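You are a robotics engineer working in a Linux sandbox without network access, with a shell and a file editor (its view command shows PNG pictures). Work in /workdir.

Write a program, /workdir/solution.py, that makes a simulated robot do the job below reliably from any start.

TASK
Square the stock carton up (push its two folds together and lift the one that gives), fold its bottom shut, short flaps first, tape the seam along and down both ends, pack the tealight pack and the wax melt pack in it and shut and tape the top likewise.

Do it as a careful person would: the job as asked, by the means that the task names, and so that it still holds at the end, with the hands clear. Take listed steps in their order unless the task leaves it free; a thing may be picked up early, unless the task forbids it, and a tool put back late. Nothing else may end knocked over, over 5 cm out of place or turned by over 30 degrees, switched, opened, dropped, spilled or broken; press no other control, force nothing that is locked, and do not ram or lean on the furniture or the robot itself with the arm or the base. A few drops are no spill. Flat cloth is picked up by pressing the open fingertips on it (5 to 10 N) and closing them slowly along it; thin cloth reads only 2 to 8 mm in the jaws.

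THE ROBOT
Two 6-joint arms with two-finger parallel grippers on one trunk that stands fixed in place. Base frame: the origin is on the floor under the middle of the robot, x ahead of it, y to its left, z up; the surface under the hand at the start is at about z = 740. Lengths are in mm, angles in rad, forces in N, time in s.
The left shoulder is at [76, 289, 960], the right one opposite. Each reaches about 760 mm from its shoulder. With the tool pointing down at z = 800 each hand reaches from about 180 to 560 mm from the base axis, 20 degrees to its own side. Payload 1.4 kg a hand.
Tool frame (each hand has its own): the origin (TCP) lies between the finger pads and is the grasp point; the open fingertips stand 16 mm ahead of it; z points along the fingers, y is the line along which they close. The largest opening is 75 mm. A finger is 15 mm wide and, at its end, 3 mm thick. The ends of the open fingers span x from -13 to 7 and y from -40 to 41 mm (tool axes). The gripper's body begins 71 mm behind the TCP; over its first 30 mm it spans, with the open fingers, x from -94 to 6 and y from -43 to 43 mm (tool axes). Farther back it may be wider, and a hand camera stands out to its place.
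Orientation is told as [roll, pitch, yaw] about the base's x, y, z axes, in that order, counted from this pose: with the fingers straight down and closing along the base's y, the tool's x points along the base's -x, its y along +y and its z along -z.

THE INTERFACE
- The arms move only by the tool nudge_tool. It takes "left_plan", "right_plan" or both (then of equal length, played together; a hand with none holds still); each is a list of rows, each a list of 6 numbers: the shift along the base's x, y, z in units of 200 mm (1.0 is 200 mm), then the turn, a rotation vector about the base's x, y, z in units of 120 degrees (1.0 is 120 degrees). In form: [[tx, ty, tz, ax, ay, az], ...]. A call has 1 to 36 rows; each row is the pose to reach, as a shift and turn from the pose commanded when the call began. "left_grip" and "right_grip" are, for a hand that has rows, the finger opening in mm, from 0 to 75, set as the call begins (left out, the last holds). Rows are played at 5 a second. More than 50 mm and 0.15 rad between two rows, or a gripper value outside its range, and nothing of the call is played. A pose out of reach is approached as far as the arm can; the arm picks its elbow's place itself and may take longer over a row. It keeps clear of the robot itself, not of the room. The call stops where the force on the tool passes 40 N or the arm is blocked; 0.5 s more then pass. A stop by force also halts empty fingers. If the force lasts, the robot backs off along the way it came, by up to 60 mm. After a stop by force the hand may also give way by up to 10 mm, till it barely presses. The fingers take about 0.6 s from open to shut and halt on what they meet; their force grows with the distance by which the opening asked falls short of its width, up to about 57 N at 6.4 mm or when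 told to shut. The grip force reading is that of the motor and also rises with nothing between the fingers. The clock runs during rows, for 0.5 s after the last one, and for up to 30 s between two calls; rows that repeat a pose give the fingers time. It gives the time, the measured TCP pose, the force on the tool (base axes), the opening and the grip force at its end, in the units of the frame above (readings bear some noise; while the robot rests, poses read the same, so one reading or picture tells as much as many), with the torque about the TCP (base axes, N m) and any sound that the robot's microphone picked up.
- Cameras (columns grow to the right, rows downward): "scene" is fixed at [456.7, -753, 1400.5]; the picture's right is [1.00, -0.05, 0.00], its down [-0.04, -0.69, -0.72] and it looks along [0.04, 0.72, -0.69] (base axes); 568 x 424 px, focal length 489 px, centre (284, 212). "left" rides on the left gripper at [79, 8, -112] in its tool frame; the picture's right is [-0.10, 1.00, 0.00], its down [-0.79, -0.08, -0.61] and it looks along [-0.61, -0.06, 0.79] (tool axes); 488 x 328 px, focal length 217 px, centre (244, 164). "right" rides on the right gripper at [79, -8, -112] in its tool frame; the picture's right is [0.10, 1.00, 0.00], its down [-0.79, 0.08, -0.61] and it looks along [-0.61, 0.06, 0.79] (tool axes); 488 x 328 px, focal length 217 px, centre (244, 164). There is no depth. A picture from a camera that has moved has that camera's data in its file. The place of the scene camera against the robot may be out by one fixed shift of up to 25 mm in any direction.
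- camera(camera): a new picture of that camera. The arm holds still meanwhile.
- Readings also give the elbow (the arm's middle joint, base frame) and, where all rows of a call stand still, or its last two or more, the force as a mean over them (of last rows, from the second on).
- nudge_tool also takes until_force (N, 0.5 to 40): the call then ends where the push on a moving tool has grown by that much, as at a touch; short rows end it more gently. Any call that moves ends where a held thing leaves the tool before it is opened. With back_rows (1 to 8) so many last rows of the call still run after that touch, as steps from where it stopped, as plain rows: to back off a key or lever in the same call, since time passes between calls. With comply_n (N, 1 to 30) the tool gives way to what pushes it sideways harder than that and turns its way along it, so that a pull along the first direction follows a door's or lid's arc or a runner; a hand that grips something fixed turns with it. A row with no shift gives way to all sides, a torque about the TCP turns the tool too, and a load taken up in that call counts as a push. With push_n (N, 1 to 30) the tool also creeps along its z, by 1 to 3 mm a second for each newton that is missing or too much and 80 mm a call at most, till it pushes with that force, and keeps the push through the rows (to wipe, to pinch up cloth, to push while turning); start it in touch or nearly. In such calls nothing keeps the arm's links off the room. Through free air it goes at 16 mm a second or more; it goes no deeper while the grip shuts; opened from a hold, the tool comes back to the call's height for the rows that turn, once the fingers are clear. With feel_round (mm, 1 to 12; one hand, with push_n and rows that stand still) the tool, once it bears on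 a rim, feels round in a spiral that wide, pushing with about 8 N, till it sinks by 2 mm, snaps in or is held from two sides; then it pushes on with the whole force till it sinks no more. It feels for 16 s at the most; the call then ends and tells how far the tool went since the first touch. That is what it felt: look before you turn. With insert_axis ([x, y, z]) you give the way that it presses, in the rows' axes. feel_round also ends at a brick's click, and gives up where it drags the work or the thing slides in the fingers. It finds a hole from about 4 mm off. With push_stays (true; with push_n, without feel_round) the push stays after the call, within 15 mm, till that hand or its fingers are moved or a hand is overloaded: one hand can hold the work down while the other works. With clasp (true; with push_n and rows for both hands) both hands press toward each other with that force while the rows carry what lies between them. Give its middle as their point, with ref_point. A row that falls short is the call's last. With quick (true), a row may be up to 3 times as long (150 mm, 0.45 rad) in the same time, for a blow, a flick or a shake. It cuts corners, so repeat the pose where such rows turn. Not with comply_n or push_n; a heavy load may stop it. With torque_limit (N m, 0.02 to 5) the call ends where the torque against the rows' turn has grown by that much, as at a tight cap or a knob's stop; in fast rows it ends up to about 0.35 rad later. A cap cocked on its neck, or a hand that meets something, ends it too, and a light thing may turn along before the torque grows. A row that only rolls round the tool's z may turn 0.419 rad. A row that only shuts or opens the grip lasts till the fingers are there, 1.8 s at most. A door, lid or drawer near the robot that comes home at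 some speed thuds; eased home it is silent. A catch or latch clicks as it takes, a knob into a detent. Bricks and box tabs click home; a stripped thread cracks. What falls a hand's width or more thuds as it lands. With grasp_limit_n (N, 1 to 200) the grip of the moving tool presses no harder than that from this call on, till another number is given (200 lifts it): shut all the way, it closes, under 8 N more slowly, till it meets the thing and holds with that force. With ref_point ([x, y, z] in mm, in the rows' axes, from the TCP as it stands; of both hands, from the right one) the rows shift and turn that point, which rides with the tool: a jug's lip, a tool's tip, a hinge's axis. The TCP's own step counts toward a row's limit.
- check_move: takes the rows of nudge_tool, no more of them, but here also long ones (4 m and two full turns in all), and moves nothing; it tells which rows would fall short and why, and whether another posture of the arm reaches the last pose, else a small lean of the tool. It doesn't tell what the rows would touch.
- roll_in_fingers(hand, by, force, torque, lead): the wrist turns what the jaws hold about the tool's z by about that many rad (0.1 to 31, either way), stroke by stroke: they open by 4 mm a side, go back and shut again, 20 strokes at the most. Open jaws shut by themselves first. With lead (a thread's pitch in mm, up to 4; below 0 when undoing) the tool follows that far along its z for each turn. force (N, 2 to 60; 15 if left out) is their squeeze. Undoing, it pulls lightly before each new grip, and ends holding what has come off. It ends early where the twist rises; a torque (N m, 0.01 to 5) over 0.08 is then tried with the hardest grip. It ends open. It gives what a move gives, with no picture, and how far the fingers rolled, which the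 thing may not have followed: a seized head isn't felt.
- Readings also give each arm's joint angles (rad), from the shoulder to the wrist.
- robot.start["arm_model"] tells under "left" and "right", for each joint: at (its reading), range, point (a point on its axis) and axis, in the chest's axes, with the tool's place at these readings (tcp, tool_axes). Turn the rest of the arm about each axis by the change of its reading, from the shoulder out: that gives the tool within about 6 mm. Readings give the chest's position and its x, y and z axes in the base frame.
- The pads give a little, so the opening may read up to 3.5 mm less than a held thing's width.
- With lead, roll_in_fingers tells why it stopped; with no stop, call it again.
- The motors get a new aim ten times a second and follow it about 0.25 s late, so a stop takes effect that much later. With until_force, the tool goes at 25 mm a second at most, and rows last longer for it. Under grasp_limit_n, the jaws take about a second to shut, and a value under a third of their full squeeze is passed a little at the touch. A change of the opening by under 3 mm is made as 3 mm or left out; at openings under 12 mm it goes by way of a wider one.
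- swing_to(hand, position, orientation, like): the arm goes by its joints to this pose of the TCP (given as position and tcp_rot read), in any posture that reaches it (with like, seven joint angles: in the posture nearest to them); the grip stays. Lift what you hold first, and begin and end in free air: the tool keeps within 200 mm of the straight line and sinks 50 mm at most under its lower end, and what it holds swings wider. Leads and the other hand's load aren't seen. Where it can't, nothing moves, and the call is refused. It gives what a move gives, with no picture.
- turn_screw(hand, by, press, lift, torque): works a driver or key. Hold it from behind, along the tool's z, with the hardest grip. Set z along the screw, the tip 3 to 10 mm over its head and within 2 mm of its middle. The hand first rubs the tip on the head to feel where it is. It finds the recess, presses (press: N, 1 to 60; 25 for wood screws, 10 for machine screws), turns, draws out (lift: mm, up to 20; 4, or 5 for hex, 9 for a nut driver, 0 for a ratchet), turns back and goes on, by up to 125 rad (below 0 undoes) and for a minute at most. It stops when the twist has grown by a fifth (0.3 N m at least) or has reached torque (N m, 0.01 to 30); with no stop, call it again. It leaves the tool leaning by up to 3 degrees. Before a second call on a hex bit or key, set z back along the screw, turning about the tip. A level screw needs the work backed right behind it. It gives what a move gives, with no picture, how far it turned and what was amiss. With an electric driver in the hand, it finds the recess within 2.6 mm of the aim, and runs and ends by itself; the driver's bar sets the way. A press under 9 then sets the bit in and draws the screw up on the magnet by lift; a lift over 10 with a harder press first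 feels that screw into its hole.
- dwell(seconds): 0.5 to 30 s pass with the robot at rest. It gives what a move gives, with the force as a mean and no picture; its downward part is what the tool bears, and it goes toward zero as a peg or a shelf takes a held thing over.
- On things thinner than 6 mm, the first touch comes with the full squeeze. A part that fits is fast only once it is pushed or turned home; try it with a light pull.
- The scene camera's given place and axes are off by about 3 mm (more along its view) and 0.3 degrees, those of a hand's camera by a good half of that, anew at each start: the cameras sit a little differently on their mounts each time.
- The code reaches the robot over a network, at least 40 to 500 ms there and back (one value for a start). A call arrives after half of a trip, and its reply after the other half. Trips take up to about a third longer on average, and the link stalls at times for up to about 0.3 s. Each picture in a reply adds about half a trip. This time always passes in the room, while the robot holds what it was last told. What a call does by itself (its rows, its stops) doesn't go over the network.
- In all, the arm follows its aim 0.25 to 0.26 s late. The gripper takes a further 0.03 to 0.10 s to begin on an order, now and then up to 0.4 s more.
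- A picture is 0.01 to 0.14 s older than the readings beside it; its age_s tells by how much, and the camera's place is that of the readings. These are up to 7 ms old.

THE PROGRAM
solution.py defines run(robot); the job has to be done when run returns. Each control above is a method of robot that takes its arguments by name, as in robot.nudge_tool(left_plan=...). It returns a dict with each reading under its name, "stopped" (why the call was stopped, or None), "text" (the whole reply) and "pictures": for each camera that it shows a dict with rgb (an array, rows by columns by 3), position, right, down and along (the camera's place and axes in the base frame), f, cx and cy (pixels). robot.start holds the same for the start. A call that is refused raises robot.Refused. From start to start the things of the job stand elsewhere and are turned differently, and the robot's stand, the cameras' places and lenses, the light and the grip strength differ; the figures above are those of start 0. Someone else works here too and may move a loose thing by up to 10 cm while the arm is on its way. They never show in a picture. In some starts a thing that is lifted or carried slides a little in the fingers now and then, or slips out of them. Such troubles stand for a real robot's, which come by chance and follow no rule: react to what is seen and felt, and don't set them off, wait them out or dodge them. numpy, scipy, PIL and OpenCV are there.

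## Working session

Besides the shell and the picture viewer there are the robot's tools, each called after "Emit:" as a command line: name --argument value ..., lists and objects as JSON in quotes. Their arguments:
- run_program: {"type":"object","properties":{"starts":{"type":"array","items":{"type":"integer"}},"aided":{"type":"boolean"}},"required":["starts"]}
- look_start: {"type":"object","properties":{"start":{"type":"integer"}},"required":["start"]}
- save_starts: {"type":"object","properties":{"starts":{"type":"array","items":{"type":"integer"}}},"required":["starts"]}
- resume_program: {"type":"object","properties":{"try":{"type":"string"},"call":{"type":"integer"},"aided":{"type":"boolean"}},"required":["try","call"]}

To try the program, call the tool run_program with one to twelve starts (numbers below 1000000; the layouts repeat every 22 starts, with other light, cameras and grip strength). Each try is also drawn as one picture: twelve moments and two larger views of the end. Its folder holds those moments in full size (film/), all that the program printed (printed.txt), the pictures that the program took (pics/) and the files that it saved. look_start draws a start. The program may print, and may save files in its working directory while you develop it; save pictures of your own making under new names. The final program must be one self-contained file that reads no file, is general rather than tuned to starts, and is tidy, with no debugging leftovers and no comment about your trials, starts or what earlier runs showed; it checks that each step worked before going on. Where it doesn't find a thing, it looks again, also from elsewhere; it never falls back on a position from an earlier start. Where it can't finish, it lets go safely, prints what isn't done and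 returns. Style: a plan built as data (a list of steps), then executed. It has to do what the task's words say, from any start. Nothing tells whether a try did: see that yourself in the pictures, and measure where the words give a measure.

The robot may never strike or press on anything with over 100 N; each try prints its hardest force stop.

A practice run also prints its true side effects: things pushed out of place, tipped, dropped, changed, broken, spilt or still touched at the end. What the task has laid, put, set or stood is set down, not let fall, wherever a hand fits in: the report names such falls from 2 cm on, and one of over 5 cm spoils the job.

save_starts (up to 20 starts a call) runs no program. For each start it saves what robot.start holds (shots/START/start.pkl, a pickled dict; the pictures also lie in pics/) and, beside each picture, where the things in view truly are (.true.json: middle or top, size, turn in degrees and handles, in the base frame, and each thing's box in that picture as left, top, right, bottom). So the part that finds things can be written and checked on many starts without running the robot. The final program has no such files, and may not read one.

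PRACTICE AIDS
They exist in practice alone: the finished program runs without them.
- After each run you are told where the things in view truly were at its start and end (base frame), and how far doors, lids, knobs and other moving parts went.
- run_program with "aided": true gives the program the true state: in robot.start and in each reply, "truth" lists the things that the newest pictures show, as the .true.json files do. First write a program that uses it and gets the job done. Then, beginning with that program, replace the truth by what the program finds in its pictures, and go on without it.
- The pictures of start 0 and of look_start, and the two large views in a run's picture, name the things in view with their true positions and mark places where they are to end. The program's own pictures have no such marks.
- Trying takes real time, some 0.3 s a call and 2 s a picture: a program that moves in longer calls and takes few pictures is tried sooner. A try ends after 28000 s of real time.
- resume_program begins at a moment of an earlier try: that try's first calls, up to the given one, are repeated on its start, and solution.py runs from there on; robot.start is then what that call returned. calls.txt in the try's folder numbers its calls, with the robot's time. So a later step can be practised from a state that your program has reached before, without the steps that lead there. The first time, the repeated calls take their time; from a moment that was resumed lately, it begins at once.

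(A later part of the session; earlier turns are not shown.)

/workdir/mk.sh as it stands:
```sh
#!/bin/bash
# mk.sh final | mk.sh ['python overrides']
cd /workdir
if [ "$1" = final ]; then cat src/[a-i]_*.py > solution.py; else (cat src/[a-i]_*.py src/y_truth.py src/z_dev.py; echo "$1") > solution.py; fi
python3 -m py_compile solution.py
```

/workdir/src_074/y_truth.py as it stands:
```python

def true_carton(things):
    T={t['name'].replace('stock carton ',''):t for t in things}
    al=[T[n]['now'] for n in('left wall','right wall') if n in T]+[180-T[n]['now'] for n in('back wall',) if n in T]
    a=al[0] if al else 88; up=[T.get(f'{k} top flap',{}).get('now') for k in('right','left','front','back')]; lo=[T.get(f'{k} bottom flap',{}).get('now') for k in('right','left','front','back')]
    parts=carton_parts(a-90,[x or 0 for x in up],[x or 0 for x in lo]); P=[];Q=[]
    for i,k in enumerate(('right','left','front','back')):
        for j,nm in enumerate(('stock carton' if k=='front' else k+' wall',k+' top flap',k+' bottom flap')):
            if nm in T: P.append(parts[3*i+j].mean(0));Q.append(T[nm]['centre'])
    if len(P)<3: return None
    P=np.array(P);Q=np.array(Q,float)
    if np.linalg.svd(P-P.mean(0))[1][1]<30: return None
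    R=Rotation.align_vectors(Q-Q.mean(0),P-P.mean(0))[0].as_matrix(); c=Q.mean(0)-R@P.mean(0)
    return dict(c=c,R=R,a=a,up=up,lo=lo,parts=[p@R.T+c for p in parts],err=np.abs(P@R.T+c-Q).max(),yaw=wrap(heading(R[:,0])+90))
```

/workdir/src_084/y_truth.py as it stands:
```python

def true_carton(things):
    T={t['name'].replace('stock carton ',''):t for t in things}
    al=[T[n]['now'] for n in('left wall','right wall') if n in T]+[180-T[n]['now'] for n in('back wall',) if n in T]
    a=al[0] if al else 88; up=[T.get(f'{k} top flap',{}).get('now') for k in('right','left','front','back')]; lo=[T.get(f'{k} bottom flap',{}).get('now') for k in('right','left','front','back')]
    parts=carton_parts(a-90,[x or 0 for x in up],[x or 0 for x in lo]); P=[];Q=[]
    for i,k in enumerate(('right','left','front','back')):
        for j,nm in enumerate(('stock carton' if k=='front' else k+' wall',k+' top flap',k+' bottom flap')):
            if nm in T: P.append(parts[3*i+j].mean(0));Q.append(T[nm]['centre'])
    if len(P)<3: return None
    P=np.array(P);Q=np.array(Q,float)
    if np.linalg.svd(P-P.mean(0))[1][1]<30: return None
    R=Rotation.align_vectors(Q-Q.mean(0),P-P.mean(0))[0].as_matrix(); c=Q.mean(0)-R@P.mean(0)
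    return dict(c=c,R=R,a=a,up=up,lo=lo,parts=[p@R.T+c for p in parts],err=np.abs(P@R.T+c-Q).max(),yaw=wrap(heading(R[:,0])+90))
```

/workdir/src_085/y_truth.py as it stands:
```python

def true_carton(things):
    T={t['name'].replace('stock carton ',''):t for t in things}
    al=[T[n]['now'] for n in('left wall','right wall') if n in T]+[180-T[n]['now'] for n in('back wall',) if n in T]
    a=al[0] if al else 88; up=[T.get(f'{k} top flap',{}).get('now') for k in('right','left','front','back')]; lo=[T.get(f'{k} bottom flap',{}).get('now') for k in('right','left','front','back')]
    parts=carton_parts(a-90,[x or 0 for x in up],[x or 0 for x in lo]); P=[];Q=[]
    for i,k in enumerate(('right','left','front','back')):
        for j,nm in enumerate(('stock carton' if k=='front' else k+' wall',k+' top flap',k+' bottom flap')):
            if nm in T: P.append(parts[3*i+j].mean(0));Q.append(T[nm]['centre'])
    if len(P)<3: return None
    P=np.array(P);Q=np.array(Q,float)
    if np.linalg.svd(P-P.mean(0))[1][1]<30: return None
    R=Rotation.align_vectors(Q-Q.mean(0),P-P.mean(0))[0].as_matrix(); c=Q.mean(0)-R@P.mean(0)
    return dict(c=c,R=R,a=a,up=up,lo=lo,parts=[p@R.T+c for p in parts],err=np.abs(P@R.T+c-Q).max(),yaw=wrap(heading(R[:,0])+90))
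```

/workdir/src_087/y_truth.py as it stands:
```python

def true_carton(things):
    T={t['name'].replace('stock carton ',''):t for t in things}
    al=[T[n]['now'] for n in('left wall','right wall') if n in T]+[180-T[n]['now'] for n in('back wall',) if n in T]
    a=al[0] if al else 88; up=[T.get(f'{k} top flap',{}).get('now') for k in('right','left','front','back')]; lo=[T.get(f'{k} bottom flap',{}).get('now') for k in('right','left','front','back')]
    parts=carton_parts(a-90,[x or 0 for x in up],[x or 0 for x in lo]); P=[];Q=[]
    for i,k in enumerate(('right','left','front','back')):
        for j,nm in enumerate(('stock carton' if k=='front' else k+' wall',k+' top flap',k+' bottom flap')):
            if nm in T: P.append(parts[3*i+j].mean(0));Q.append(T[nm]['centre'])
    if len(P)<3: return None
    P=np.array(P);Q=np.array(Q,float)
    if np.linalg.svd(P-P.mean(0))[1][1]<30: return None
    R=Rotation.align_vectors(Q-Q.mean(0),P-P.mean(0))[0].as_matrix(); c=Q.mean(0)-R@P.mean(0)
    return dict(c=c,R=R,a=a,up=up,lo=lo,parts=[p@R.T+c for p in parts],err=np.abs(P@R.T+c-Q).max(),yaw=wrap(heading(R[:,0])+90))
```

```bash
cd /workdir && ./mk.sh final && python3 -m py_compile solution.py && wc solution.py && cp solution.py final_089.py && grep -n -i -E "truth|open\(|pickle|imwrite|\.save\(|debug|TRUST|start [0-9]|trial" solution.py | head -20
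```

```text
 1687 10392 83564 solution.py
```

Emit:
run_program --starts '[267,268,269,270,271,272,273,274,275,276,277,278]' --aided false

```text
start 267: the program ran to its end; ended at 890 s after 422 calls; force stops 0; side effects: none; picture: runs/089_start267/film.png
truly, at the start (base frame, mm): stock carton middle [406.0, -32.0, 742.0], turned -77.0 degrees; tealight pack middle [532.0, 343.0, 760.0], turned 118.0 degrees; stock carton inside top [362.0, -42.0, 823.0], turned -77.0 degrees; wax melt pack middle [650.0, 89.0, 758.0], turned -68.0 degrees; stock carton front bottom flap middle [317.0, -52.0, 742.0], turned to 0.0 degrees (shut 90.0, open 0.0); stock carton left bottom flap middle [314.0, -22.0, 748.0], turned to 0.0 degrees (shut 90.0, open 0.0); stock carton left wall middle [399.0, -2.0, 748.0], turned to 2.0 degrees (shut 90.0, open 0.0); stock carton back bottom flap middle [353.0, -208.0, 751.0], turned to 0.0 degrees (shut 90.0, open 0.0); stock carton back wall middle [442.0, -187.0, 751.0], turned to 178.0 degrees (shut 90.0, open 0.0); stock carton right bottom flap middle [363.0, -237.0, 745.0], turned to -0.0 degrees (shut 90.0, open 0.0); stock carton right wall middle [449.0, -217.0, 745.0], turned to 2.0 degrees (shut 90.0, open 0.0); stock carton left top flap middle [484.0, 17.0, 748.0], turned to 0.0 degrees (shut 90.0, open 0.0); stock carton front top flap middle [495.0, -11.0, 742.0], turned to 0.0 degrees (shut 90.0, open 0.0); stock carton back top flap middle [531.0, -167.0, 751.0], turned to 0.0 degrees (shut 90.0, open 0.0); stock carton right top flap middle [534.0, -197.0, 745.0], turned to -0.0 degrees (shut 90.0, open 0.0); blue tape gun middle [502.0, -441.0, 769.0], turned 10.0 degrees
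truly, at the end (base frame, mm): stock carton middle [564.0, -33.0, 792.0], turned -90.0 degrees; stock carton right top flap middle [481.0, -108.0, 837.0], turned to 93.0 degrees (shut 90.0, open 0.0); stock carton right wall middle [482.0, -148.0, 792.0], turned to 87.6 degrees (shut 90.0, open 0.0); stock carton back top flap middle [441.0, -40.0, 843.0], turned to 90.2 degrees (shut 90.0, open 0.0); blue tape gun middle [489.0, -442.0, 769.0], turned 10.0 degrees; stock carton left wall middle [482.0, 75.0, 792.0], turned to 87.6 degrees (shut 90.0, open 0.0); stock carton left top flap middle [483.0, 35.0, 839.0], turned to 90.0 degrees (shut 90.0, open 0.0); stock carton back wall middle [400.0, -40.0, 792.0], turned to 92.4 degrees (shut 90.0, open 0.0); stock carton front top flap middle [523.0, -33.0, 843.0], turned to 90.3 degrees (shut 90.0, open 0.0)
truly, parts that move: stock carton front bottom flap turns from 90 (shut) to 0 (open) degrees: 0 at the start, -1.5 to 90.5 on the way, 90 at the end; stock carton left bottom flap turns from 90 (shut) to 0 (open) degrees: 0 at the start, -1.3 to 159 on the way, 89.7 at the end; stock carton left wall turns from 90 (shut) to 0 (open) degrees: 2 at the start, 2 to 135 on the way, 87.6 at the end; stock carton back bottom flap turns from 90 (shut) to 0 (open) degrees: 0 at the start, 0 to 90.6 on the way, 90 at the end; stock carton back wall turns from 90 (shut) to 0 (open) degrees: 178 at the start, 45 to 178 on the way, 92.4 at the end; stock carton right bottom flap turns from 90 (shut) to 0 (open) degrees: -0 at the start, -2.5 to 161.5 on the way, 89.7 at the end; stock carton right wall turns from 90 (shut) to 0 (open) degrees: 2 at the start, 2 to 135 on the way, 87.6 at the end; stock carton left top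 flap turns from 90 (shut) to 0 (open) degrees: 0 at the start, -17.8 to 114.4 on the way, 90 at the end

start 268: the program ran to its end; ended at 876 s after 446 calls; force stops 0; side effects: none; picture: runs/089_start268/film.png
truly, at the start (base frame, mm): stock carton middle [501.0, -134.0, 742.0], turned -87.0 degrees; tealight pack middle [589.0, 176.0, 760.0], turned -163.0 degrees; stock carton inside top [457.0, -137.0, 823.0], turned -87.0 degrees; wax melt pack middle [741.0, 151.0, 758.0], turned 85.0 degrees; stock carton front bottom flap middle [410.0, -140.0, 742.0], turned to 0.0 degrees (shut 90.0, open 0.0); stock carton left bottom flap middle [412.0, -109.0, 748.0], turned to 0.0 degrees (shut 90.0, open 0.0); stock carton back bottom flap middle [419.0, -299.0, 751.0], turned to 0.0 degrees (shut 90.0, open 0.0); stock carton left wall middle [499.0, -104.0, 748.0], turned to 2.0 degrees (shut 90.0, open 0.0); stock carton back wall middle [510.0, -294.0, 751.0], turned to 178.0 degrees (shut 90.0, open 0.0); stock carton left top flap middle [587.0, -99.0, 748.0], turned to 0.0 degrees (shut 90.0, open 0.0); stock carton front top flap middle [592.0, -129.0, 742.0], turned to 0.0 degrees (shut 90.0, open 0.0); stock carton back top flap middle [601.0, -289.0, 751.0], turned to 0.0 degrees (shut 90.0, open 0.0); blue tape gun middle [602.0, -491.0, 769.0], turned 10.0 degrees
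truly, at the end (base frame, mm): stock carton middle [553.0, -32.0, 792.0], turned -89.0 degrees; stock carton right top flap middle [471.0, -108.0, 836.0], turned to 95.0 degrees (shut 90.0, open 0.0); stock carton right wall middle [473.0, -148.0, 792.0], turned to 87.7 degrees (shut 90.0, open 0.0); stock carton back top flap middle [431.0, -40.0, 843.0], turned to 90.2 degrees (shut 90.0, open 0.0); stock carton back wall middle [390.0, -41.0, 792.0], turned to 92.3 degrees (shut 90.0, open 0.0); stock carton left wall middle [470.0, 76.0, 792.0], turned to 87.7 degrees (shut 90.0, open 0.0); stock carton left top flap middle [472.0, 35.0, 839.0], turned to 90.0 degrees (shut 90.0, open 0.0); stock carton front top flap middle [513.0, -33.0, 843.0], turned to 90.3 degrees (shut 90.0, open 0.0); blue tape gun middle [600.0, -494.0, 769.0], turned 10.0 degrees
truly, parts that move: stock carton front bottom flap turns from 90 (shut) to 0 (open) degrees: 0 at the start, -1.5 to 90.5 on the way, 90 at the end; stock carton left bottom flap turns from 90 (shut) to 0 (open) degrees: 0 at the start, -0.9 to 158.3 on the way, 89.7 at the end; stock carton back bottom flap turns from 90 (shut) to 0 (open) degrees: 0 at the start, 0 to 90.5 on the way, 90 at the end; stock carton left wall turns from 90 (shut) to 0 (open) degrees: 2 at the start, 2 to 135 on the way, 87.7 at the end; stock carton back wall turns from 90 (shut) to 0 (open) degrees: 178 at the start, 45 to 178 on the way, 92.3 at the end; stock carton left top flap turns from 90 (shut) to 0 (open) degrees: 0 at the start, -18.1 to 115.2 on the way, 90 at the end; stock carton front top flap turns from 90 (shut) to 0 (open) degrees: 0 at the start, -0.8 to 90.3 on the way, 90.3 at the end; stock carton back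 top flap turns from 90 (shut) to 0 (open) degrees: 0 at the start, -2.6 to 90.3 on the way, 90.2 at the end

start 269: the program ran to its end; ended at 990 s after 429 calls; force stops 0; side effects: none; picture: runs/089_start269/film.png
truly, at the start (base frame, mm): stock carton middle [526.0, -154.0, 742.0], turned -87.0 degrees; tealight pack middle [493.0, 261.0, 760.0], turned 87.0 degrees; stock carton inside top [481.0, -156.0, 823.0], turned -87.0 degrees; wax melt pack middle [638.0, 84.0, 758.0], turned -38.0 degrees; stock carton front bottom flap middle [435.0, -158.0, 742.0], turned to 0.0 degrees (shut 90.0, open 0.0); stock carton left bottom flap middle [437.0, -128.0, 748.0], turned to 0.0 degrees (shut 90.0, open 0.0); stock carton back bottom flap middle [442.0, -318.0, 751.0], turned to 0.0 degrees (shut 90.0, open 0.0); stock carton left wall middle [525.0, -124.0, 748.0], turned to 2.0 degrees (shut 90.0, open 0.0); stock carton back wall middle [534.0, -313.0, 751.0], turned to 178.0 degrees (shut 90.0, open 0.0); stock carton left top flap middle [612.0, -119.0, 748.0], turned to 0.0 degrees (shut 90.0, open 0.0); stock carton front top flap middle [617.0, -149.0, 742.0], turned to 0.0 degrees (shut 90.0, open 0.0); stock carton back top flap middle [625.0, -309.0, 751.0], turned to 0.0 degrees (shut 90.0, open 0.0); blue tape gun middle [552.0, -541.0, 769.0], turned 10.0 degrees
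truly, at the end (base frame, mm): stock carton middle [564.0, -29.0, 792.0], turned -89.0 degrees; stock carton right top flap middle [482.0, -105.0, 836.0], turned to 93.8 degrees (shut 90.0, open 0.0); stock carton right wall middle [485.0, -146.0, 792.0], turned to 87.6 degrees (shut 90.0, open 0.0); stock carton back top flap middle [441.0, -38.0, 843.0], turned to 90.2 degrees (shut 90.0, open 0.0); stock carton left wall middle [479.0, 78.0, 792.0], turned to 87.6 degrees (shut 90.0, open 0.0); stock carton back wall middle [400.0, -39.0, 792.0], turned to 92.4 degrees (shut 90.0, open 0.0); stock carton left top flap middle [482.0, 37.0, 839.0], turned to 90.0 degrees (shut 90.0, open 0.0); stock carton front top flap middle [523.0, -30.0, 843.0], turned to 90.3 degrees (shut 90.0, open 0.0); blue tape gun middle [556.0, -545.0, 769.0], turned 10.0 degrees
truly, parts that move: stock carton front bottom flap turns from 90 (shut) to 0 (open) degrees: 0 at the start, -1.5 to 90.5 on the way, 90 at the end; stock carton left bottom flap turns from 90 (shut) to 0 (open) degrees: 0 at the start, -3.5 to 159.2 on the way, 89.7 at the end; stock carton back bottom flap turns from 90 (shut) to 0 (open) degrees: 0 at the start, -0.1 to 90.5 on the way, 90 at the end; stock carton left wall turns from 90 (shut) to 0 (open) degrees: 2 at the start, 2 to 135 on the way, 87.6 at the end; stock carton back wall turns from 90 (shut) to 0 (open) degrees: 178 at the start, 45 to 178 on the way, 92.4 at the end; stock carton left top flap turns from 90 (shut) to 0 (open) degrees: 0 at the start, -18.1 to 115.9 on the way, 90 at the end; stock carton front top flap turns from 90 (shut) to 0 (open) degrees: 0 at the start, -0.8 to 90.3 on the way, 90.3 at the end; stock carton back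 top flap turns from 90 (shut) to 0 (open) degrees: 0 at the start, -1.8 to 90.4 on the way, 90.2 at the end

start 270: the program ran to its end; ended at 929 s after 442 calls; force stops 0; side effects: none; picture: runs/089_start270/film.png
truly, at the start (base frame, mm): stock carton middle [516.0, -173.0, 742.0], turned -99.0 degrees; tealight pack middle [497.0, 168.0, 760.0], turned -83.0 degrees; stock carton inside top [472.0, -166.0, 823.0], turned -99.0 degrees; wax melt pack middle [463.0, 28.0, 758.0], turned -127.0 degrees; stock carton front bottom flap middle [426.0, -158.0, 742.0], turned to 0.0 degrees (shut 90.0, open 0.0); stock carton left bottom flap middle [435.0, -129.0, 748.0], turned to 0.0 degrees (shut 90.0, open 0.0); stock carton back bottom flap middle [400.0, -316.0, 751.0], turned to 0.0 degrees (shut 90.0, open 0.0); stock carton left wall middle [521.0, -143.0, 748.0], turned to 2.0 degrees (shut 90.0, open 0.0); stock carton back wall middle [490.0, -331.0, 751.0], turned to 178.0 degrees (shut 90.0, open 0.0); stock carton left top flap middle [608.0, -158.0, 748.0], turned to 0.0 degrees (shut 90.0, open 0.0); stock carton front top flap middle [607.0, -188.0, 742.0], turned to 0.0 degrees (shut 90.0, open 0.0); stock carton back top flap middle [581.0, -346.0, 751.0], turned to 0.0 degrees (shut 90.0, open 0.0)
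truly, at the end (base frame, mm): stock carton middle [525.0, 40.0, 792.0], turned -31.0 degrees; stock carton back top flap middle [463.0, -76.0, 867.0], turned to 53.3 degrees (shut 90.0, open 0.0); stock carton back wall middle [446.0, -103.0, 792.0], turned to 92.4 degrees (shut 90.0, open 0.0); stock carton left top flap middle [425.0, 6.0, 840.0], turned to 88.8 degrees (shut 90.0, open 0.0); stock carton left wall middle [390.0, 26.0, 792.0], turned to 87.6 degrees (shut 90.0, open 0.0); stock carton right top flap middle [546.0, -70.0, 836.0], turned to 95.1 degrees (shut 90.0, open 0.0); stock carton front top flap middle [508.0, 12.0, 868.0], turned to 53.0 degrees (shut 90.0, open 0.0); stock carton right wall middle [581.0, -90.0, 792.0], turned to 87.6 degrees (shut 90.0, open 0.0); blue tape gun middle [618.0, -486.0, 767.0], turned 143.0 degrees; stock carton right bottom flap middle [546.0, -70.0, 745.0], turned to 89.7 degrees (shut 90.0, open 0.0)
truly, parts that move: stock carton front bottom flap turns from 90 (shut) to 0 (open) degrees: 0 at the start, -1.5 to 90.4 on the way, 90 at the end; stock carton left bottom flap turns from 90 (shut) to 0 (open) degrees: 0 at the start, -1.8 to 159.2 on the way, 89.7 at the end; stock carton back bottom flap turns from 90 (shut) to 0 (open) degrees: 0 at the start, 0 to 90.6 on the way, 90 at the end; stock carton left wall turns from 90 (shut) to 0 (open) degrees: 2 at the start, 2 to 135 on the way, 87.6 at the end; stock carton back wall turns from 90 (shut) to 0 (open) degrees: 178 at the start, 45 to 178 on the way, 92.4 at the end; stock carton left top flap turns from 90 (shut) to 0 (open) degrees: 0 at the start, -18.1 to 113.3 on the way, 88.8 at the end; stock carton front top flap turns from 90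 (shut) to 0 (open) degrees: 0 at the start, -0.7 to 90.3 on the way, 53 at the end; stock carton back top flap turns from 90 (shut) to 0 (open) degrees: 0 at the start, -1.2 to 90.3 on the way, 53.3 at the end
Could not tape the top: stopped in row 27 (right hand): the held thing left the tool; the commanded pose is now the measured one
Could not tape the top: the tape gun is not to be seen
Could not tape the top: the tape gun is not to be seen
Could not tape the top: the tape gun is not to be seen
Not done: tape the top; put the tape gun back

start 271: the program ran to its end; ended at 970 s after 419 calls; force stops 0; side effects: none; picture: runs/089_start271/film.png
truly, at the start (base frame, mm): stock carton middle [520.0, -113.0, 742.0], turned -101.0 degrees; tealight pack middle [391.0, 160.0, 760.0], turned 0.0 degrees; stock carton inside top [477.0, -104.0, 823.0], turned -101.0 degrees; wax melt pack middle [543.0, 82.0, 758.0], turned -11.0 degrees; stock carton front bottom flap middle [431.0, -95.0, 742.0], turned to 0.0 degrees (shut 90.0, open 0.0); stock carton back bottom flap middle [400.0, -252.0, 751.0], turned to 0.0 degrees (shut 90.0, open 0.0); stock carton left bottom flap middle [440.0, -66.0, 748.0], turned to 0.0 degrees (shut 90.0, open 0.0); stock carton back wall middle [490.0, -270.0, 751.0], turned to 178.0 degrees (shut 90.0, open 0.0); stock carton left wall middle [526.0, -83.0, 748.0], turned to 2.0 degrees (shut 90.0, open 0.0); stock carton left top flap middle [612.0, -99.0, 748.0], turned to 0.0 degrees (shut 90.0, open 0.0); stock carton front top flap middle [610.0, -130.0, 742.0], turned to 0.0 degrees (shut 90.0, open 0.0); stock carton back top flap middle [580.0, -287.0, 751.0], turned to 0.0 degrees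 (shut 90.0, open 0.0)
truly, at the end (base frame, mm): stock carton middle [548.0, -22.0, 792.0], turned -82.0 degrees; stock carton right top flap middle [475.0, -106.0, 839.0], turned to 90.5 degrees (shut 90.0, open 0.0); stock carton right wall middle [482.0, -146.0, 792.0], turned to 88.3 degrees (shut 90.0, open 0.0); stock carton back top flap middle [427.0, -43.0, 843.0], turned to 90.2 degrees (shut 90.0, open 0.0); stock carton back wall middle [386.0, -48.0, 792.0], turned to 91.7 degrees (shut 90.0, open 0.0); stock carton left wall middle [452.0, 76.0, 792.0], turned to 88.3 degrees (shut 90.0, open 0.0); stock carton left top flap middle [459.0, 36.0, 839.0], turned to 90.0 degrees (shut 90.0, open 0.0); stock carton front top flap middle [508.0, -27.0, 843.0], turned to 90.3 degrees (shut 90.0, open 0.0); blue tape gun middle [503.0, -545.0, 769.0], turned 10.0 degrees
truly, parts that move: stock carton front bottom flap turns from 90 (shut) to 0 (open) degrees: 0 at the start, -1.5 to 90.5 on the way, 90 at the end; stock carton back bottom flap turns from 90 (shut) to 0 (open) degrees: 0 at the start, -0.1 to 90.9 on the way, 90 at the end; stock carton left bottom flap turns from 90 (shut) to 0 (open) degrees: 0 at the start, -6.5 to 159.9 on the way, 89.7 at the end; stock carton back wall turns from 90 (shut) to 0 (open) degrees: 178 at the start, 45 to 178 on the way, 91.7 at the end; stock carton left wall turns from 90 (shut) to 0 (open) degrees: 2 at the start, 2 to 135 on the way, 88.3 at the end; stock carton left top flap turns from 90 (shut) to 0 (open) degrees: 0 at the start, -18.7 to 121 on the way, 90 at the end; stock carton front top flap turns from 90 (shut) to 0 (open) degrees: 0 at the start, -0.6 to 90.3 on the way, 90.3 at the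 end; stock carton back top flap turns from 90 (shut) to 0 (open) degrees: 0 at the start, -2.3 to 90.3 on the way, 90.2 at the end

start 272: the program ran to its end; ended at 806 s after 429 calls; force stops 0; side effects: none; picture: runs/089_start272/film.png
truly, at the start (base frame, mm): stock carton middle [404.0, -184.0, 742.0], turned -83.0 degrees; tealight pack middle [505.0, 80.0, 760.0], turned -163.0 degrees; stock carton inside top [360.0, -189.0, 823.0], turned -83.0 degrees; wax melt pack middle [364.0, 87.0, 758.0], turned 104.0 degrees; stock carton front bottom flap middle [314.0, -195.0, 742.0], turned to 0.0 degrees (shut 90.0, open 0.0); stock carton left bottom flap middle [314.0, -165.0, 748.0], turned to 0.0 degrees (shut 90.0, open 0.0); stock carton back bottom flap middle [334.0, -354.0, 751.0], turned to 0.0 degrees (shut 90.0, open 0.0); stock carton left wall middle [400.0, -154.0, 748.0], turned to 2.0 degrees (shut 90.0, open 0.0); stock carton right bottom flap middle [342.0, -383.0, 745.0], turned to -0.0 degrees (shut 90.0, open 0.0); stock carton back wall middle [425.0, -342.0, 751.0], turned to 178.0 degrees (shut 90.0, open 0.0); stock carton right wall middle [428.0, -372.0, 745.0], turned to 2.0 degrees (shut 90.0, open 0.0); stock carton left top flap middle [487.0, -143.0, 748.0], turned to 0.0 degrees (shut 90.0, open 0.0); stock carton front top flap middle [495.0, -172.0, 742.0], turned to 0.0 degrees (shut 90.0, open 0.0); stock carton back top flap middle [515.0, -331.0, 751.0], turned to 0.0 degrees (shut 90.0, open 0.0); stock carton right top flap middle [515.0, -361.0, 745.0], turned to -0.0 degrees (shut 90.0, open 0.0); blue tape gun middle [452.0, -541.0, 769.0], turned 10.0 degrees
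truly, at the end (base frame, mm): stock carton middle [561.0, -24.0, 792.0], turned -87.0 degrees; stock carton right top flap middle [481.0, -103.0, 837.0], turned to 92.9 degrees (shut 90.0, open 0.0); stock carton right wall middle [485.0, -143.0, 792.0], turned to 87.6 degrees (shut 90.0, open 0.0); stock carton back top flap middle [438.0, -37.0, 843.0], turned to 90.3 degrees (shut 90.0, open 0.0); stock carton left wall middle [474.0, 80.0, 792.0], turned to 87.6 degrees (shut 90.0, open 0.0); stock carton left top flap middle [477.0, 40.0, 839.0], turned to 90.0 degrees (shut 90.0, open 0.0); stock carton back wall middle [398.0, -39.0, 792.0], turned to 92.4 degrees (shut 90.0, open 0.0); blue tape gun middle [441.0, -541.0, 769.0], turned 10.0 degrees; stock carton front top flap middle [520.0, -26.0, 843.0], turned to 90.3 degrees (shut 90.0, open 0.0)
truly, parts that move: stock carton front bottom flap turns from 90 (shut) to 0 (open) degrees: 0 at the start, -1.5 to 90.5 on the way, 90 at the end; stock carton left bottom flap turns from 90 (shut) to 0 (open) degrees: 0 at the start, -1.7 to 160.1 on the way, 89.7 at the end; stock carton back bottom flap turns from 90 (shut) to 0 (open) degrees: 0 at the start, 0 to 90.6 on the way, 90 at the end; stock carton left wall turns from 90 (shut) to 0 (open) degrees: 2 at the start, 2 to 135 on the way, 87.6 at the end; stock carton right bottom flap turns from 90 (shut) to 0 (open) degrees: -0 at the start, -2.5 to 158.7 on the way, 89.7 at the end; stock carton back wall turns from 90 (shut) to 0 (open) degrees: 178 at the start, 45 to 178 on the way, 92.4 at the end; stock carton right wall turns from 90 (shut) to 0 (open) degrees: 2 at the start, 2 to 135 on the way, 87.6 at the end; stock carton left top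 flap turns from 90 (shut) to 0 (open) degrees: 0 at the start, -18.2 to 113.4 on the way, 90 at the end

start 273: the program ran to its end; ended at 851 s after 421 calls; force stops 0; side effects: none; picture: runs/089_start273/film.png
truly, at the start (base frame, mm): stock carton middle [473.0, -70.0, 742.0], turned -90.0 degrees; tealight pack middle [422.0, 255.0, 760.0], turned 95.0 degrees; stock carton inside top [428.0, -70.0, 823.0], turned -90.0 degrees; wax melt pack middle [617.0, 223.0, 758.0], turned -167.0 degrees; stock carton front bottom flap middle [382.0, -70.0, 742.0], turned to 0.0 degrees (shut 90.0, open 0.0); stock carton left bottom flap middle [386.0, -40.0, 748.0], turned to 0.0 degrees (shut 90.0, open 0.0); stock carton back bottom flap middle [382.0, -230.0, 751.0], turned to 0.0 degrees (shut 90.0, open 0.0); stock carton left wall middle [473.0, -40.0, 748.0], turned to 2.0 degrees (shut 90.0, open 0.0); stock carton back wall middle [473.0, -230.0, 751.0], turned to 178.0 degrees (shut 90.0, open 0.0); stock carton left top flap middle [560.0, -40.0, 748.0], turned to 0.0 degrees (shut 90.0, open 0.0); stock carton front top flap middle [564.0, -70.0, 742.0], turned to 0.0 degrees (shut 90.0, open 0.0); stock carton back top flap middle [564.0, -230.0, 751.0], turned to 0.0 degrees (shut 90.0, open 0.0)
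truly, at the end (base frame, mm): stock carton middle [554.0, -40.0, 792.0], turned -90.0 degrees; stock carton right top flap middle [471.0, -115.0, 837.0], turned to 93.0 degrees (shut 90.0, open 0.0); stock carton right wall middle [473.0, -156.0, 792.0], turned to 87.6 degrees (shut 90.0, open 0.0); stock carton back top flap middle [431.0, -47.0, 843.0], turned to 90.2 degrees (shut 90.0, open 0.0); stock carton back wall middle [390.0, -47.0, 792.0], turned to 92.4 degrees (shut 90.0, open 0.0); stock carton left wall middle [471.0, 68.0, 792.0], turned to 87.6 degrees (shut 90.0, open 0.0); stock carton left top flap middle [473.0, 28.0, 839.0], turned to 90.0 degrees (shut 90.0, open 0.0); blue tape gun middle [502.0, -496.0, 769.0], turned 9.0 degrees; stock carton front top flap middle [513.0, -40.0, 843.0], turned to 90.3 degrees (shut 90.0, open 0.0)
truly, parts that move: stock carton front bottom flap turns from 90 (shut) to 0 (open) degrees: 0 at the start, -1.5 to 90.5 on the way, 90 at the end; stock carton left bottom flap turns from 90 (shut) to 0 (open) degrees: 0 at the start, -3 to 159.1 on the way, 89.7 at the end; stock carton back bottom flap turns from 90 (shut) to 0 (open) degrees: 0 at the start, 0 to 90.5 on the way, 90 at the end; stock carton left wall turns from 90 (shut) to 0 (open) degrees: 2 at the start, 2 to 135 on the way, 87.6 at the end; stock carton back wall turns from 90 (shut) to 0 (open) degrees: 178 at the start, 45 to 178 on the way, 92.4 at the end; stock carton left top flap turns from 90 (shut) to 0 (open) degrees: 0 at the start, -17.9 to 120.9 on the way, 90 at the end; stock carton front top flap turns from 90 (shut) to 0 (open) degrees: 0 at the start, -0.1 to 90.3 on the way, 90.3 at the end; stock carton back top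 flap turns from 90 (shut) to 0 (open) degrees: 0 at the start, -2.3 to 90.3 on the way, 90.2 at the end

start 274: the program ran to its end; ended at 867 s after 428 calls; force stops 0; side effects: none; picture: runs/089_start274/film.png
truly, at the start (base frame, mm): stock carton middle [497.0, -201.0, 742.0], turned -78.0 degrees; tealight pack middle [418.0, 133.0, 760.0], turned 67.0 degrees; stock carton inside top [453.0, -210.0, 823.0], turned -78.0 degrees; wax melt pack middle [519.0, 56.0, 758.0], turned 108.0 degrees; stock carton left bottom flap middle [405.0, -190.0, 748.0], turned to 0.0 degrees (shut 90.0, open 0.0); stock carton front bottom flap middle [407.0, -220.0, 742.0], turned to 0.0 degrees (shut 90.0, open 0.0); stock carton back bottom flap middle [441.0, -377.0, 751.0], turned to 0.0 degrees (shut 90.0, open 0.0); stock carton left wall middle [490.0, -172.0, 748.0], turned to 2.0 degrees (shut 90.0, open 0.0); stock carton back wall middle [530.0, -357.0, 751.0], turned to 178.0 degrees (shut 90.0, open 0.0); stock carton left top flap middle [576.0, -153.0, 748.0], turned to 0.0 degrees (shut 90.0, open 0.0); stock carton front top flap middle [586.0, -182.0, 742.0], turned to 0.0 degrees (shut 90.0, open 0.0); stock carton back top flap middle [619.0, -338.0, 751.0], turned to 0.0 degrees (shut 90.0, open 0.0)
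truly, at the end (base frame, mm): stock carton middle [547.0, -37.0, 792.0], turned -90.0 degrees; stock carton right top flap middle [463.0, -111.0, 836.0], turned to 94.2 degrees (shut 90.0, open 0.0); stock carton right wall middle [464.0, -151.0, 792.0], turned to 87.6 degrees (shut 90.0, open 0.0); stock carton back top flap middle [424.0, -43.0, 843.0], turned to 90.3 degrees (shut 90.0, open 0.0); stock carton left wall middle [466.0, 72.0, 792.0], turned to 87.6 degrees (shut 90.0, open 0.0); stock carton left top flap middle [467.0, 32.0, 839.0], turned to 90.0 degrees (shut 90.0, open 0.0); stock carton back wall middle [383.0, -42.0, 792.0], turned to 92.4 degrees (shut 90.0, open 0.0); stock carton front top flap middle [506.0, -37.0, 843.0], turned to 90.3 degrees (shut 90.0, open 0.0); blue tape gun middle [490.0, -589.0, 769.0], turned 10.0 degrees
truly, parts that move: stock carton left bottom flap turns from 90 (shut) to 0 (open) degrees: 0 at the start, -1.2 to 161.2 on the way, 89.7 at the end; stock carton front bottom flap turns from 90 (shut) to 0 (open) degrees: 0 at the start, -1.5 to 90.5 on the way, 90 at the end; stock carton back bottom flap turns from 90 (shut) to 0 (open) degrees: 0 at the start, 0 to 90.6 on the way, 90 at the end; stock carton left wall turns from 90 (shut) to 0 (open) degrees: 2 at the start, 2 to 135 on the way, 87.6 at the end; stock carton back wall turns from 90 (shut) to 0 (open) degrees: 178 at the start, 45 to 178 on the way, 92.4 at the end; stock carton left top flap turns from 90 (shut) to 0 (open) degrees: 0 at the start, -17.9 to 119.4 on the way, 90 at the end; stock carton front top flap turns from 90 (shut) to 0 (open) degrees: 0 at the start, -0.5 to 90.3 on the way, 90.3 at the end; stock carton back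 top flap turns from 90 (shut) to 0 (open) degrees: 0 at the start, -1.8 to 90.4 on the way, 90.3 at the end

start 275: the program ran to its end; ended at 815 s after 427 calls; force stops 0; side effects: none; picture: runs/089_start275/film.png
truly, at the start (base frame, mm): tealight pack middle [363.0, 115.0, 760.0], turned 99.0 degrees; stock carton inside top [494.0, -140.0, 823.0], turned -113.0 degrees; wax melt pack middle [600.0, 87.0, 758.0], turned -24.0 degrees; stock carton back bottom flap middle [389.0, -269.0, 751.0], turned to 0.0 degrees (shut 90.0, open 0.0); stock carton front bottom flap middle [451.0, -122.0, 742.0], turned to 0.0 degrees (shut 90.0, open 0.0); stock carton right bottom flap middle [381.0, -299.0, 745.0], turned to -0.0 degrees (shut 90.0, open 0.0); stock carton left bottom flap middle [466.0, -96.0, 748.0], turned to 0.0 degrees (shut 90.0, open 0.0); stock carton back wall middle [473.0, -305.0, 751.0], turned to 178.0 degrees (shut 90.0, open 0.0); stock carton right wall middle [462.0, -333.0, 745.0], turned to 2.0 degrees (shut 90.0, open 0.0); stock carton left wall middle [547.0, -129.0, 748.0], turned to 2.0 degrees (shut 90.0, open 0.0); stock carton back top flap middle [558.0, -340.0, 751.0], turned to 0.0 degrees (shut 90.0, open 0.0); stock carton right top flap middle [542.0, -366.0, 745.0], turned to -0.0 degrees (shut 90.0, open 0.0); stock carton front top flap middle [619.0, -192.0, 742.0], turned to 0.0 degrees (shut 90.0, open 0.0); stock carton left top flap middle [627.0, -163.0, 748.0], turned to 0.0 degrees (shut 90.0, open 0.0)
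truly, at the end (base frame, mm): stock carton middle [554.0, -34.0, 792.0], turned -94.0 degrees; stock carton right top flap middle [466.0, -103.0, 836.0], turned to 94.7 degrees (shut 90.0, open 0.0); stock carton right wall middle [465.0, -144.0, 792.0], turned to 87.6 degrees (shut 90.0, open 0.0); stock carton back top flap middle [431.0, -32.0, 843.0], turned to 90.3 degrees (shut 90.0, open 0.0); stock carton left wall middle [480.0, 80.0, 792.0], turned to 87.6 degrees (shut 90.0, open 0.0); stock carton left top flap middle [479.0, 39.0, 839.0], turned to 90.0 degrees (shut 90.0, open 0.0); stock carton back wall middle [391.0, -30.0, 792.0], turned to 92.4 degrees (shut 90.0, open 0.0); stock carton front top flap middle [514.0, -32.0, 843.0], turned to 90.3 degrees (shut 90.0, open 0.0)
truly, parts that move: stock carton back bottom flap turns from 90 (shut) to 0 (open) degrees: 0 at the start, 0 to 90.5 on the way, 90 at the end; stock carton front bottom flap turns from 90 (shut) to 0 (open) degrees: 0 at the start, -1.5 to 90.5 on the way, 90 at the end; stock carton right bottom flap turns from 90 (shut) to 0 (open) degrees: -0 at the start, -4.7 to 161.9 on the way, 89.7 at the end; stock carton left bottom flap turns from 90 (shut) to 0 (open) degrees: 0 at the start, -1.5 to 159 on the way, 89.7 at the end; stock carton back wall turns from 90 (shut) to 0 (open) degrees: 178 at the start, 45 to 178 on the way, 92.4 at the end; stock carton right wall turns from 90 (shut) to 0 (open) degrees: 2 at the start, 2 to 135 on the way, 87.6 at the end; stock carton left wall turns from 90 (shut) to 0 (open) degrees: 2 at the start, 2 to 135 on the way, 87.6 at the end; stock carton back top flap turns from 90 (shut) to 0 (open) degrees: 0 at the start, -1.4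 to 90.4 on the way, 90.3 at the end

start 276: the program ran to its end; ended at 823 s after 435 calls; force stops 0; side effects: none; picture: runs/089_start276/film.png
truly, at the start (base frame, mm): stock carton middle [501.0, 32.0, 742.0], turned -92.0 degrees; tealight pack middle [516.0, 253.0, 760.0], turned 102.0 degrees; stock carton inside top [456.0, 34.0, 823.0], turned -92.0 degrees; wax melt pack middle [708.0, 231.0, 758.0], turned -140.0 degrees; stock carton back bottom flap middle [403.0, -124.0, 751.0], turned to 0.0 degrees (shut 90.0, open 0.0); stock carton front bottom flap middle [409.0, 36.0, 742.0], turned to 0.0 degrees (shut 90.0, open 0.0); stock carton back wall middle [494.0, -128.0, 751.0], turned to 178.0 degrees (shut 90.0, open 0.0); stock carton left bottom flap middle [415.0, 66.0, 748.0], turned to 0.0 degrees (shut 90.0, open 0.0); stock carton left wall middle [502.0, 62.0, 748.0], turned to 2.0 degrees (shut 90.0, open 0.0); stock carton back top flap middle [586.0, -131.0, 751.0], turned to 0.0 degrees (shut 90.0, open 0.0); stock carton front top flap middle [592.0, 28.0, 742.0], turned to 0.0 degrees (shut 90.0, open 0.0); stock carton left top flap middle [589.0, 59.0, 748.0], turned to 0.0 degrees (shut 90.0, open 0.0)
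truly, at the end (base frame, mm): stock carton middle [561.0, -31.0, 792.0], turned -86.0 degrees; stock carton right top flap middle [482.0, -110.0, 836.0], turned to 94.3 degrees (shut 90.0, open 0.0); stock carton right wall middle [487.0, -151.0, 792.0], turned to 87.6 degrees (shut 90.0, open 0.0); stock carton back top flap middle [438.0, -45.0, 843.0], turned to 90.2 degrees (shut 90.0, open 0.0); stock carton left wall middle [472.0, 72.0, 792.0], turned to 87.6 degrees (shut 90.0, open 0.0); stock carton back wall middle [398.0, -48.0, 792.0], turned to 92.4 degrees (shut 90.0, open 0.0); stock carton left top flap middle [476.0, 32.0, 839.0], turned to 90.0 degrees (shut 90.0, open 0.0); stock carton front top flap middle [520.0, -33.0, 843.0], turned to 90.3 degrees (shut 90.0, open 0.0); blue tape gun middle [607.0, -446.0, 769.0], turned 10.0 degrees
truly, parts that move: stock carton back bottom flap turns from 90 (shut) to 0 (open) degrees: 0 at the start, 0 to 90.5 on the way, 90 at the end; stock carton front bottom flap turns from 90 (shut) to 0 (open) degrees: 0 at the start, -1.5 to 90.5 on the way, 90 at the end; stock carton back wall turns from 90 (shut) to 0 (open) degrees: 178 at the start, 45 to 178 on the way, 92.4 at the end; stock carton left bottom flap turns from 90 (shut) to 0 (open) degrees: 0 at the start, -5.1 to 159.8 on the way, 89.7 at the end; stock carton left wall turns from 90 (shut) to 0 (open) degrees: 2 at the start, 2 to 135 on the way, 87.6 at the end; stock carton back top flap turns from 90 (shut) to 0 (open) degrees: 0 at the start, -1.4 to 90.4 on the way, 90.2 at the end; stock carton front top flap turns from 90 (shut) to 0 (open) degrees: 0 at the start, -0.2 to 90.3 on the way, 90.3 at the end; stock carton left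 top flap turns from 90 (shut) to 0 (open) degrees: 0 at the start, -18.3 to 114.5 on the way, 90 at the end

start 277: the program ran to its end; ended at 875 s after 431 calls; force stops 0; side effects: none; picture: runs/089_start277/film.png
truly, at the start (base frame, mm): stock carton middle [519.0, -152.0, 742.0], turned -123.0 degrees; tealight pack middle [496.0, 52.0, 760.0], turned -30.0 degrees; stock carton inside top [482.0, -128.0, 823.0], turned -123.0 degrees; wax melt pack middle [493.0, 261.0, 758.0], turned -14.0 degrees; stock carton back bottom flap middle [356.0, -238.0, 751.0], turned to 0.0 degrees (shut 90.0, open 0.0); stock carton back wall middle [433.0, -287.0, 751.0], turned to 178.0 degrees (shut 90.0, open 0.0); stock carton front bottom flap middle [442.0, -103.0, 742.0], turned to 0.0 degrees (shut 90.0, open 0.0); stock carton left bottom flap middle [462.0, -80.0, 748.0], turned to 0.0 degrees (shut 90.0, open 0.0); stock carton back top flap middle [510.0, -336.0, 751.0], turned to 0.0 degrees (shut 90.0, open 0.0); stock carton left wall middle [536.0, -127.0, 748.0], turned to 2.0 degrees (shut 90.0, open 0.0); stock carton front top flap middle [596.0, -201.0, 742.0], turned to 0.0 degrees (shut 90.0, open 0.0); stock carton left top flap middle [609.0, -174.0, 748.0], turned to 0.0 degrees (shut 90.0, open 0.0); blue tape gun middle [502.0, -541.0, 769.0], turned 10.0 degrees
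truly, at the end (base frame, mm): stock carton middle [551.0, -29.0, 792.0], turned -86.0 degrees; stock carton right top flap middle [473.0, -109.0, 837.0], turned to 93.6 degrees (shut 90.0, open 0.0); stock carton right wall middle [477.0, -149.0, 792.0], turned to 87.9 degrees (shut 90.0, open 0.0); stock carton back top flap middle [429.0, -43.0, 843.0], turned to 90.2 degrees (shut 90.0, open 0.0); stock carton back wall middle [388.0, -46.0, 792.0], turned to 92.1 degrees (shut 90.0, open 0.0); stock carton left wall middle [462.0, 74.0, 792.0], turned to 87.9 degrees (shut 90.0, open 0.0); stock carton left top flap middle [466.0, 34.0, 839.0], turned to 90.0 degrees (shut 90.0, open 0.0); stock carton front top flap middle [510.0, -32.0, 843.0], turned to 90.3 degrees (shut 90.0, open 0.0); blue tape gun middle [501.0, -543.0, 769.0], turned 10.0 degrees
truly, parts that move: stock carton back bottom flap turns from 90 (shut) to 0 (open) degrees: 0 at the start, 0 to 90.6 on the way, 90 at the end; stock carton back wall turns from 90 (shut) to 0 (open) degrees: 178 at the start, 45 to 178 on the way, 92.1 at the end; stock carton front bottom flap turns from 90 (shut) to 0 (open) degrees: 0 at the start, -1.5 to 90.5 on the way, 90 at the end; stock carton left bottom flap turns from 90 (shut) to 0 (open) degrees: 0 at the start, -4 to 159.1 on the way, 89.7 at the end; stock carton back top flap turns from 90 (shut) to 0 (open) degrees: 0 at the start, -1.5 to 90.3 on the way, 90.2 at the end; stock carton left wall turns from 90 (shut) to 0 (open) degrees: 2 at the start, 2 to 135 on the way, 87.9 at the end; stock carton front top flap turns from 90 (shut) to 0 (open) degrees: 0 at the start, -0.3 to 90.3 on the way, 90.3 at the end; stock carton left top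 flap turns from 90 (shut) to 0 (open) degrees: 0 at the start, -18.1 to 116.2 on the way, 90 at the end

start 278: the program ran to its end; ended at 870 s after 438 calls; force stops 0; side effects: none; picture: runs/089_start278/film.png
truly, at the start (base frame, mm): stock carton middle [525.0, -159.0, 742.0], turned -107.0 degrees; tealight pack middle [582.0, 51.0, 760.0], turned 149.0 degrees; stock carton inside top [483.0, -146.0, 823.0], turned -107.0 degrees; wax melt pack middle [739.0, 185.0, 758.0], turned 57.0 degrees; stock carton back bottom flap middle [391.0, -285.0, 751.0], turned to 0.0 degrees (shut 90.0, open 0.0); stock carton right bottom flap middle [386.0, -314.0, 745.0], turned to -0.0 degrees (shut 90.0, open 0.0); stock carton front bottom flap middle [438.0, -132.0, 742.0], turned to 0.0 degrees (shut 90.0, open 0.0); stock carton left bottom flap middle [451.0, -104.0, 748.0], turned to 0.0 degrees (shut 90.0, open 0.0); stock carton back wall middle [478.0, -312.0, 751.0], turned to 178.0 degrees (shut 90.0, open 0.0); stock carton right wall middle [469.0, -341.0, 745.0], turned to 2.0 degrees (shut 90.0, open 0.0); stock carton left wall middle [534.0, -130.0, 748.0], turned to 2.0 degrees (shut 90.0, open 0.0); stock carton back top flap middle [565.0, -339.0, 751.0], turned to 0.0 degrees (shut 90.0, open 0.0); stock carton right top flap middle [553.0, -366.0, 745.0], turned to -0.0 degrees (shut 90.0, open 0.0); stock carton front top flap middle [613.0, -186.0, 742.0], turned to 0.0 degrees (shut 90.0, open 0.0); stock carton left top flap middle [618.0, -156.0, 748.0], turned to 0.0 degrees (shut 90.0, open 0.0); blue tape gun middle [552.0, -541.0, 769.0], turned 10.0 degrees
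truly, at the end (base frame, mm): stock carton middle [563.0, -31.0, 792.0], turned -90.0 degrees; stock carton right top flap middle [480.0, -106.0, 837.0], turned to 93.4 degrees (shut 90.0, open 0.0); stock carton right wall middle [482.0, -147.0, 792.0], turned to 87.6 degrees (shut 90.0, open 0.0); stock carton back top flap middle [440.0, -38.0, 843.0], turned to 90.2 degrees (shut 90.0, open 0.0); stock carton left wall middle [481.0, 77.0, 792.0], turned to 87.6 degrees (shut 90.0, open 0.0); stock carton left top flap middle [483.0, 36.0, 839.0], turned to 90.0 degrees (shut 90.0, open 0.0); stock carton back wall middle [400.0, -39.0, 792.0], turned to 92.4 degrees (shut 90.0, open 0.0); stock carton front top flap middle [522.0, -32.0, 843.0], turned to 90.3 degrees (shut 90.0, open 0.0); blue tape gun middle [554.0, -545.0, 769.0], turned 10.0 degrees
truly, parts that move: stock carton back bottom flap turns from 90 (shut) to 0 (open) degrees: 0 at the start, 0 to 90.5 on the way, 90 at the end; stock carton right bottom flap turns from 90 (shut) to 0 (open) degrees: -0 at the start, -1.6 to 159.7 on the way, 89.9 at the end; stock carton front bottom flap turns from 90 (shut) to 0 (open) degrees: 0 at the start, -1.5 to 90.5 on the way, 90 at the end; stock carton left bottom flap turns from 90 (shut) to 0 (open) degrees: 0 at the start, -1.6 to 158.1 on the way, 89.7 at the end; stock carton back wall turns from 90 (shut) to 0 (open) degrees: 178 at the start, 45 to 178 on the way, 92.4 at the end; stock carton right wall turns from 90 (shut) to 0 (open) degrees: 2 at the start, 2 to 135 on the way, 87.6 at the end; stock carton left wall turns from 90 (shut) to 0 (open) degrees: 2 at the start, 2 to 135 on the way, 87.6 at the end; stock carton back top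 flap turns from 90 (shut) to 0 (open) degrees: 0 at the start, -1.1 to 90.4 on the way, 90.2 at the end
```

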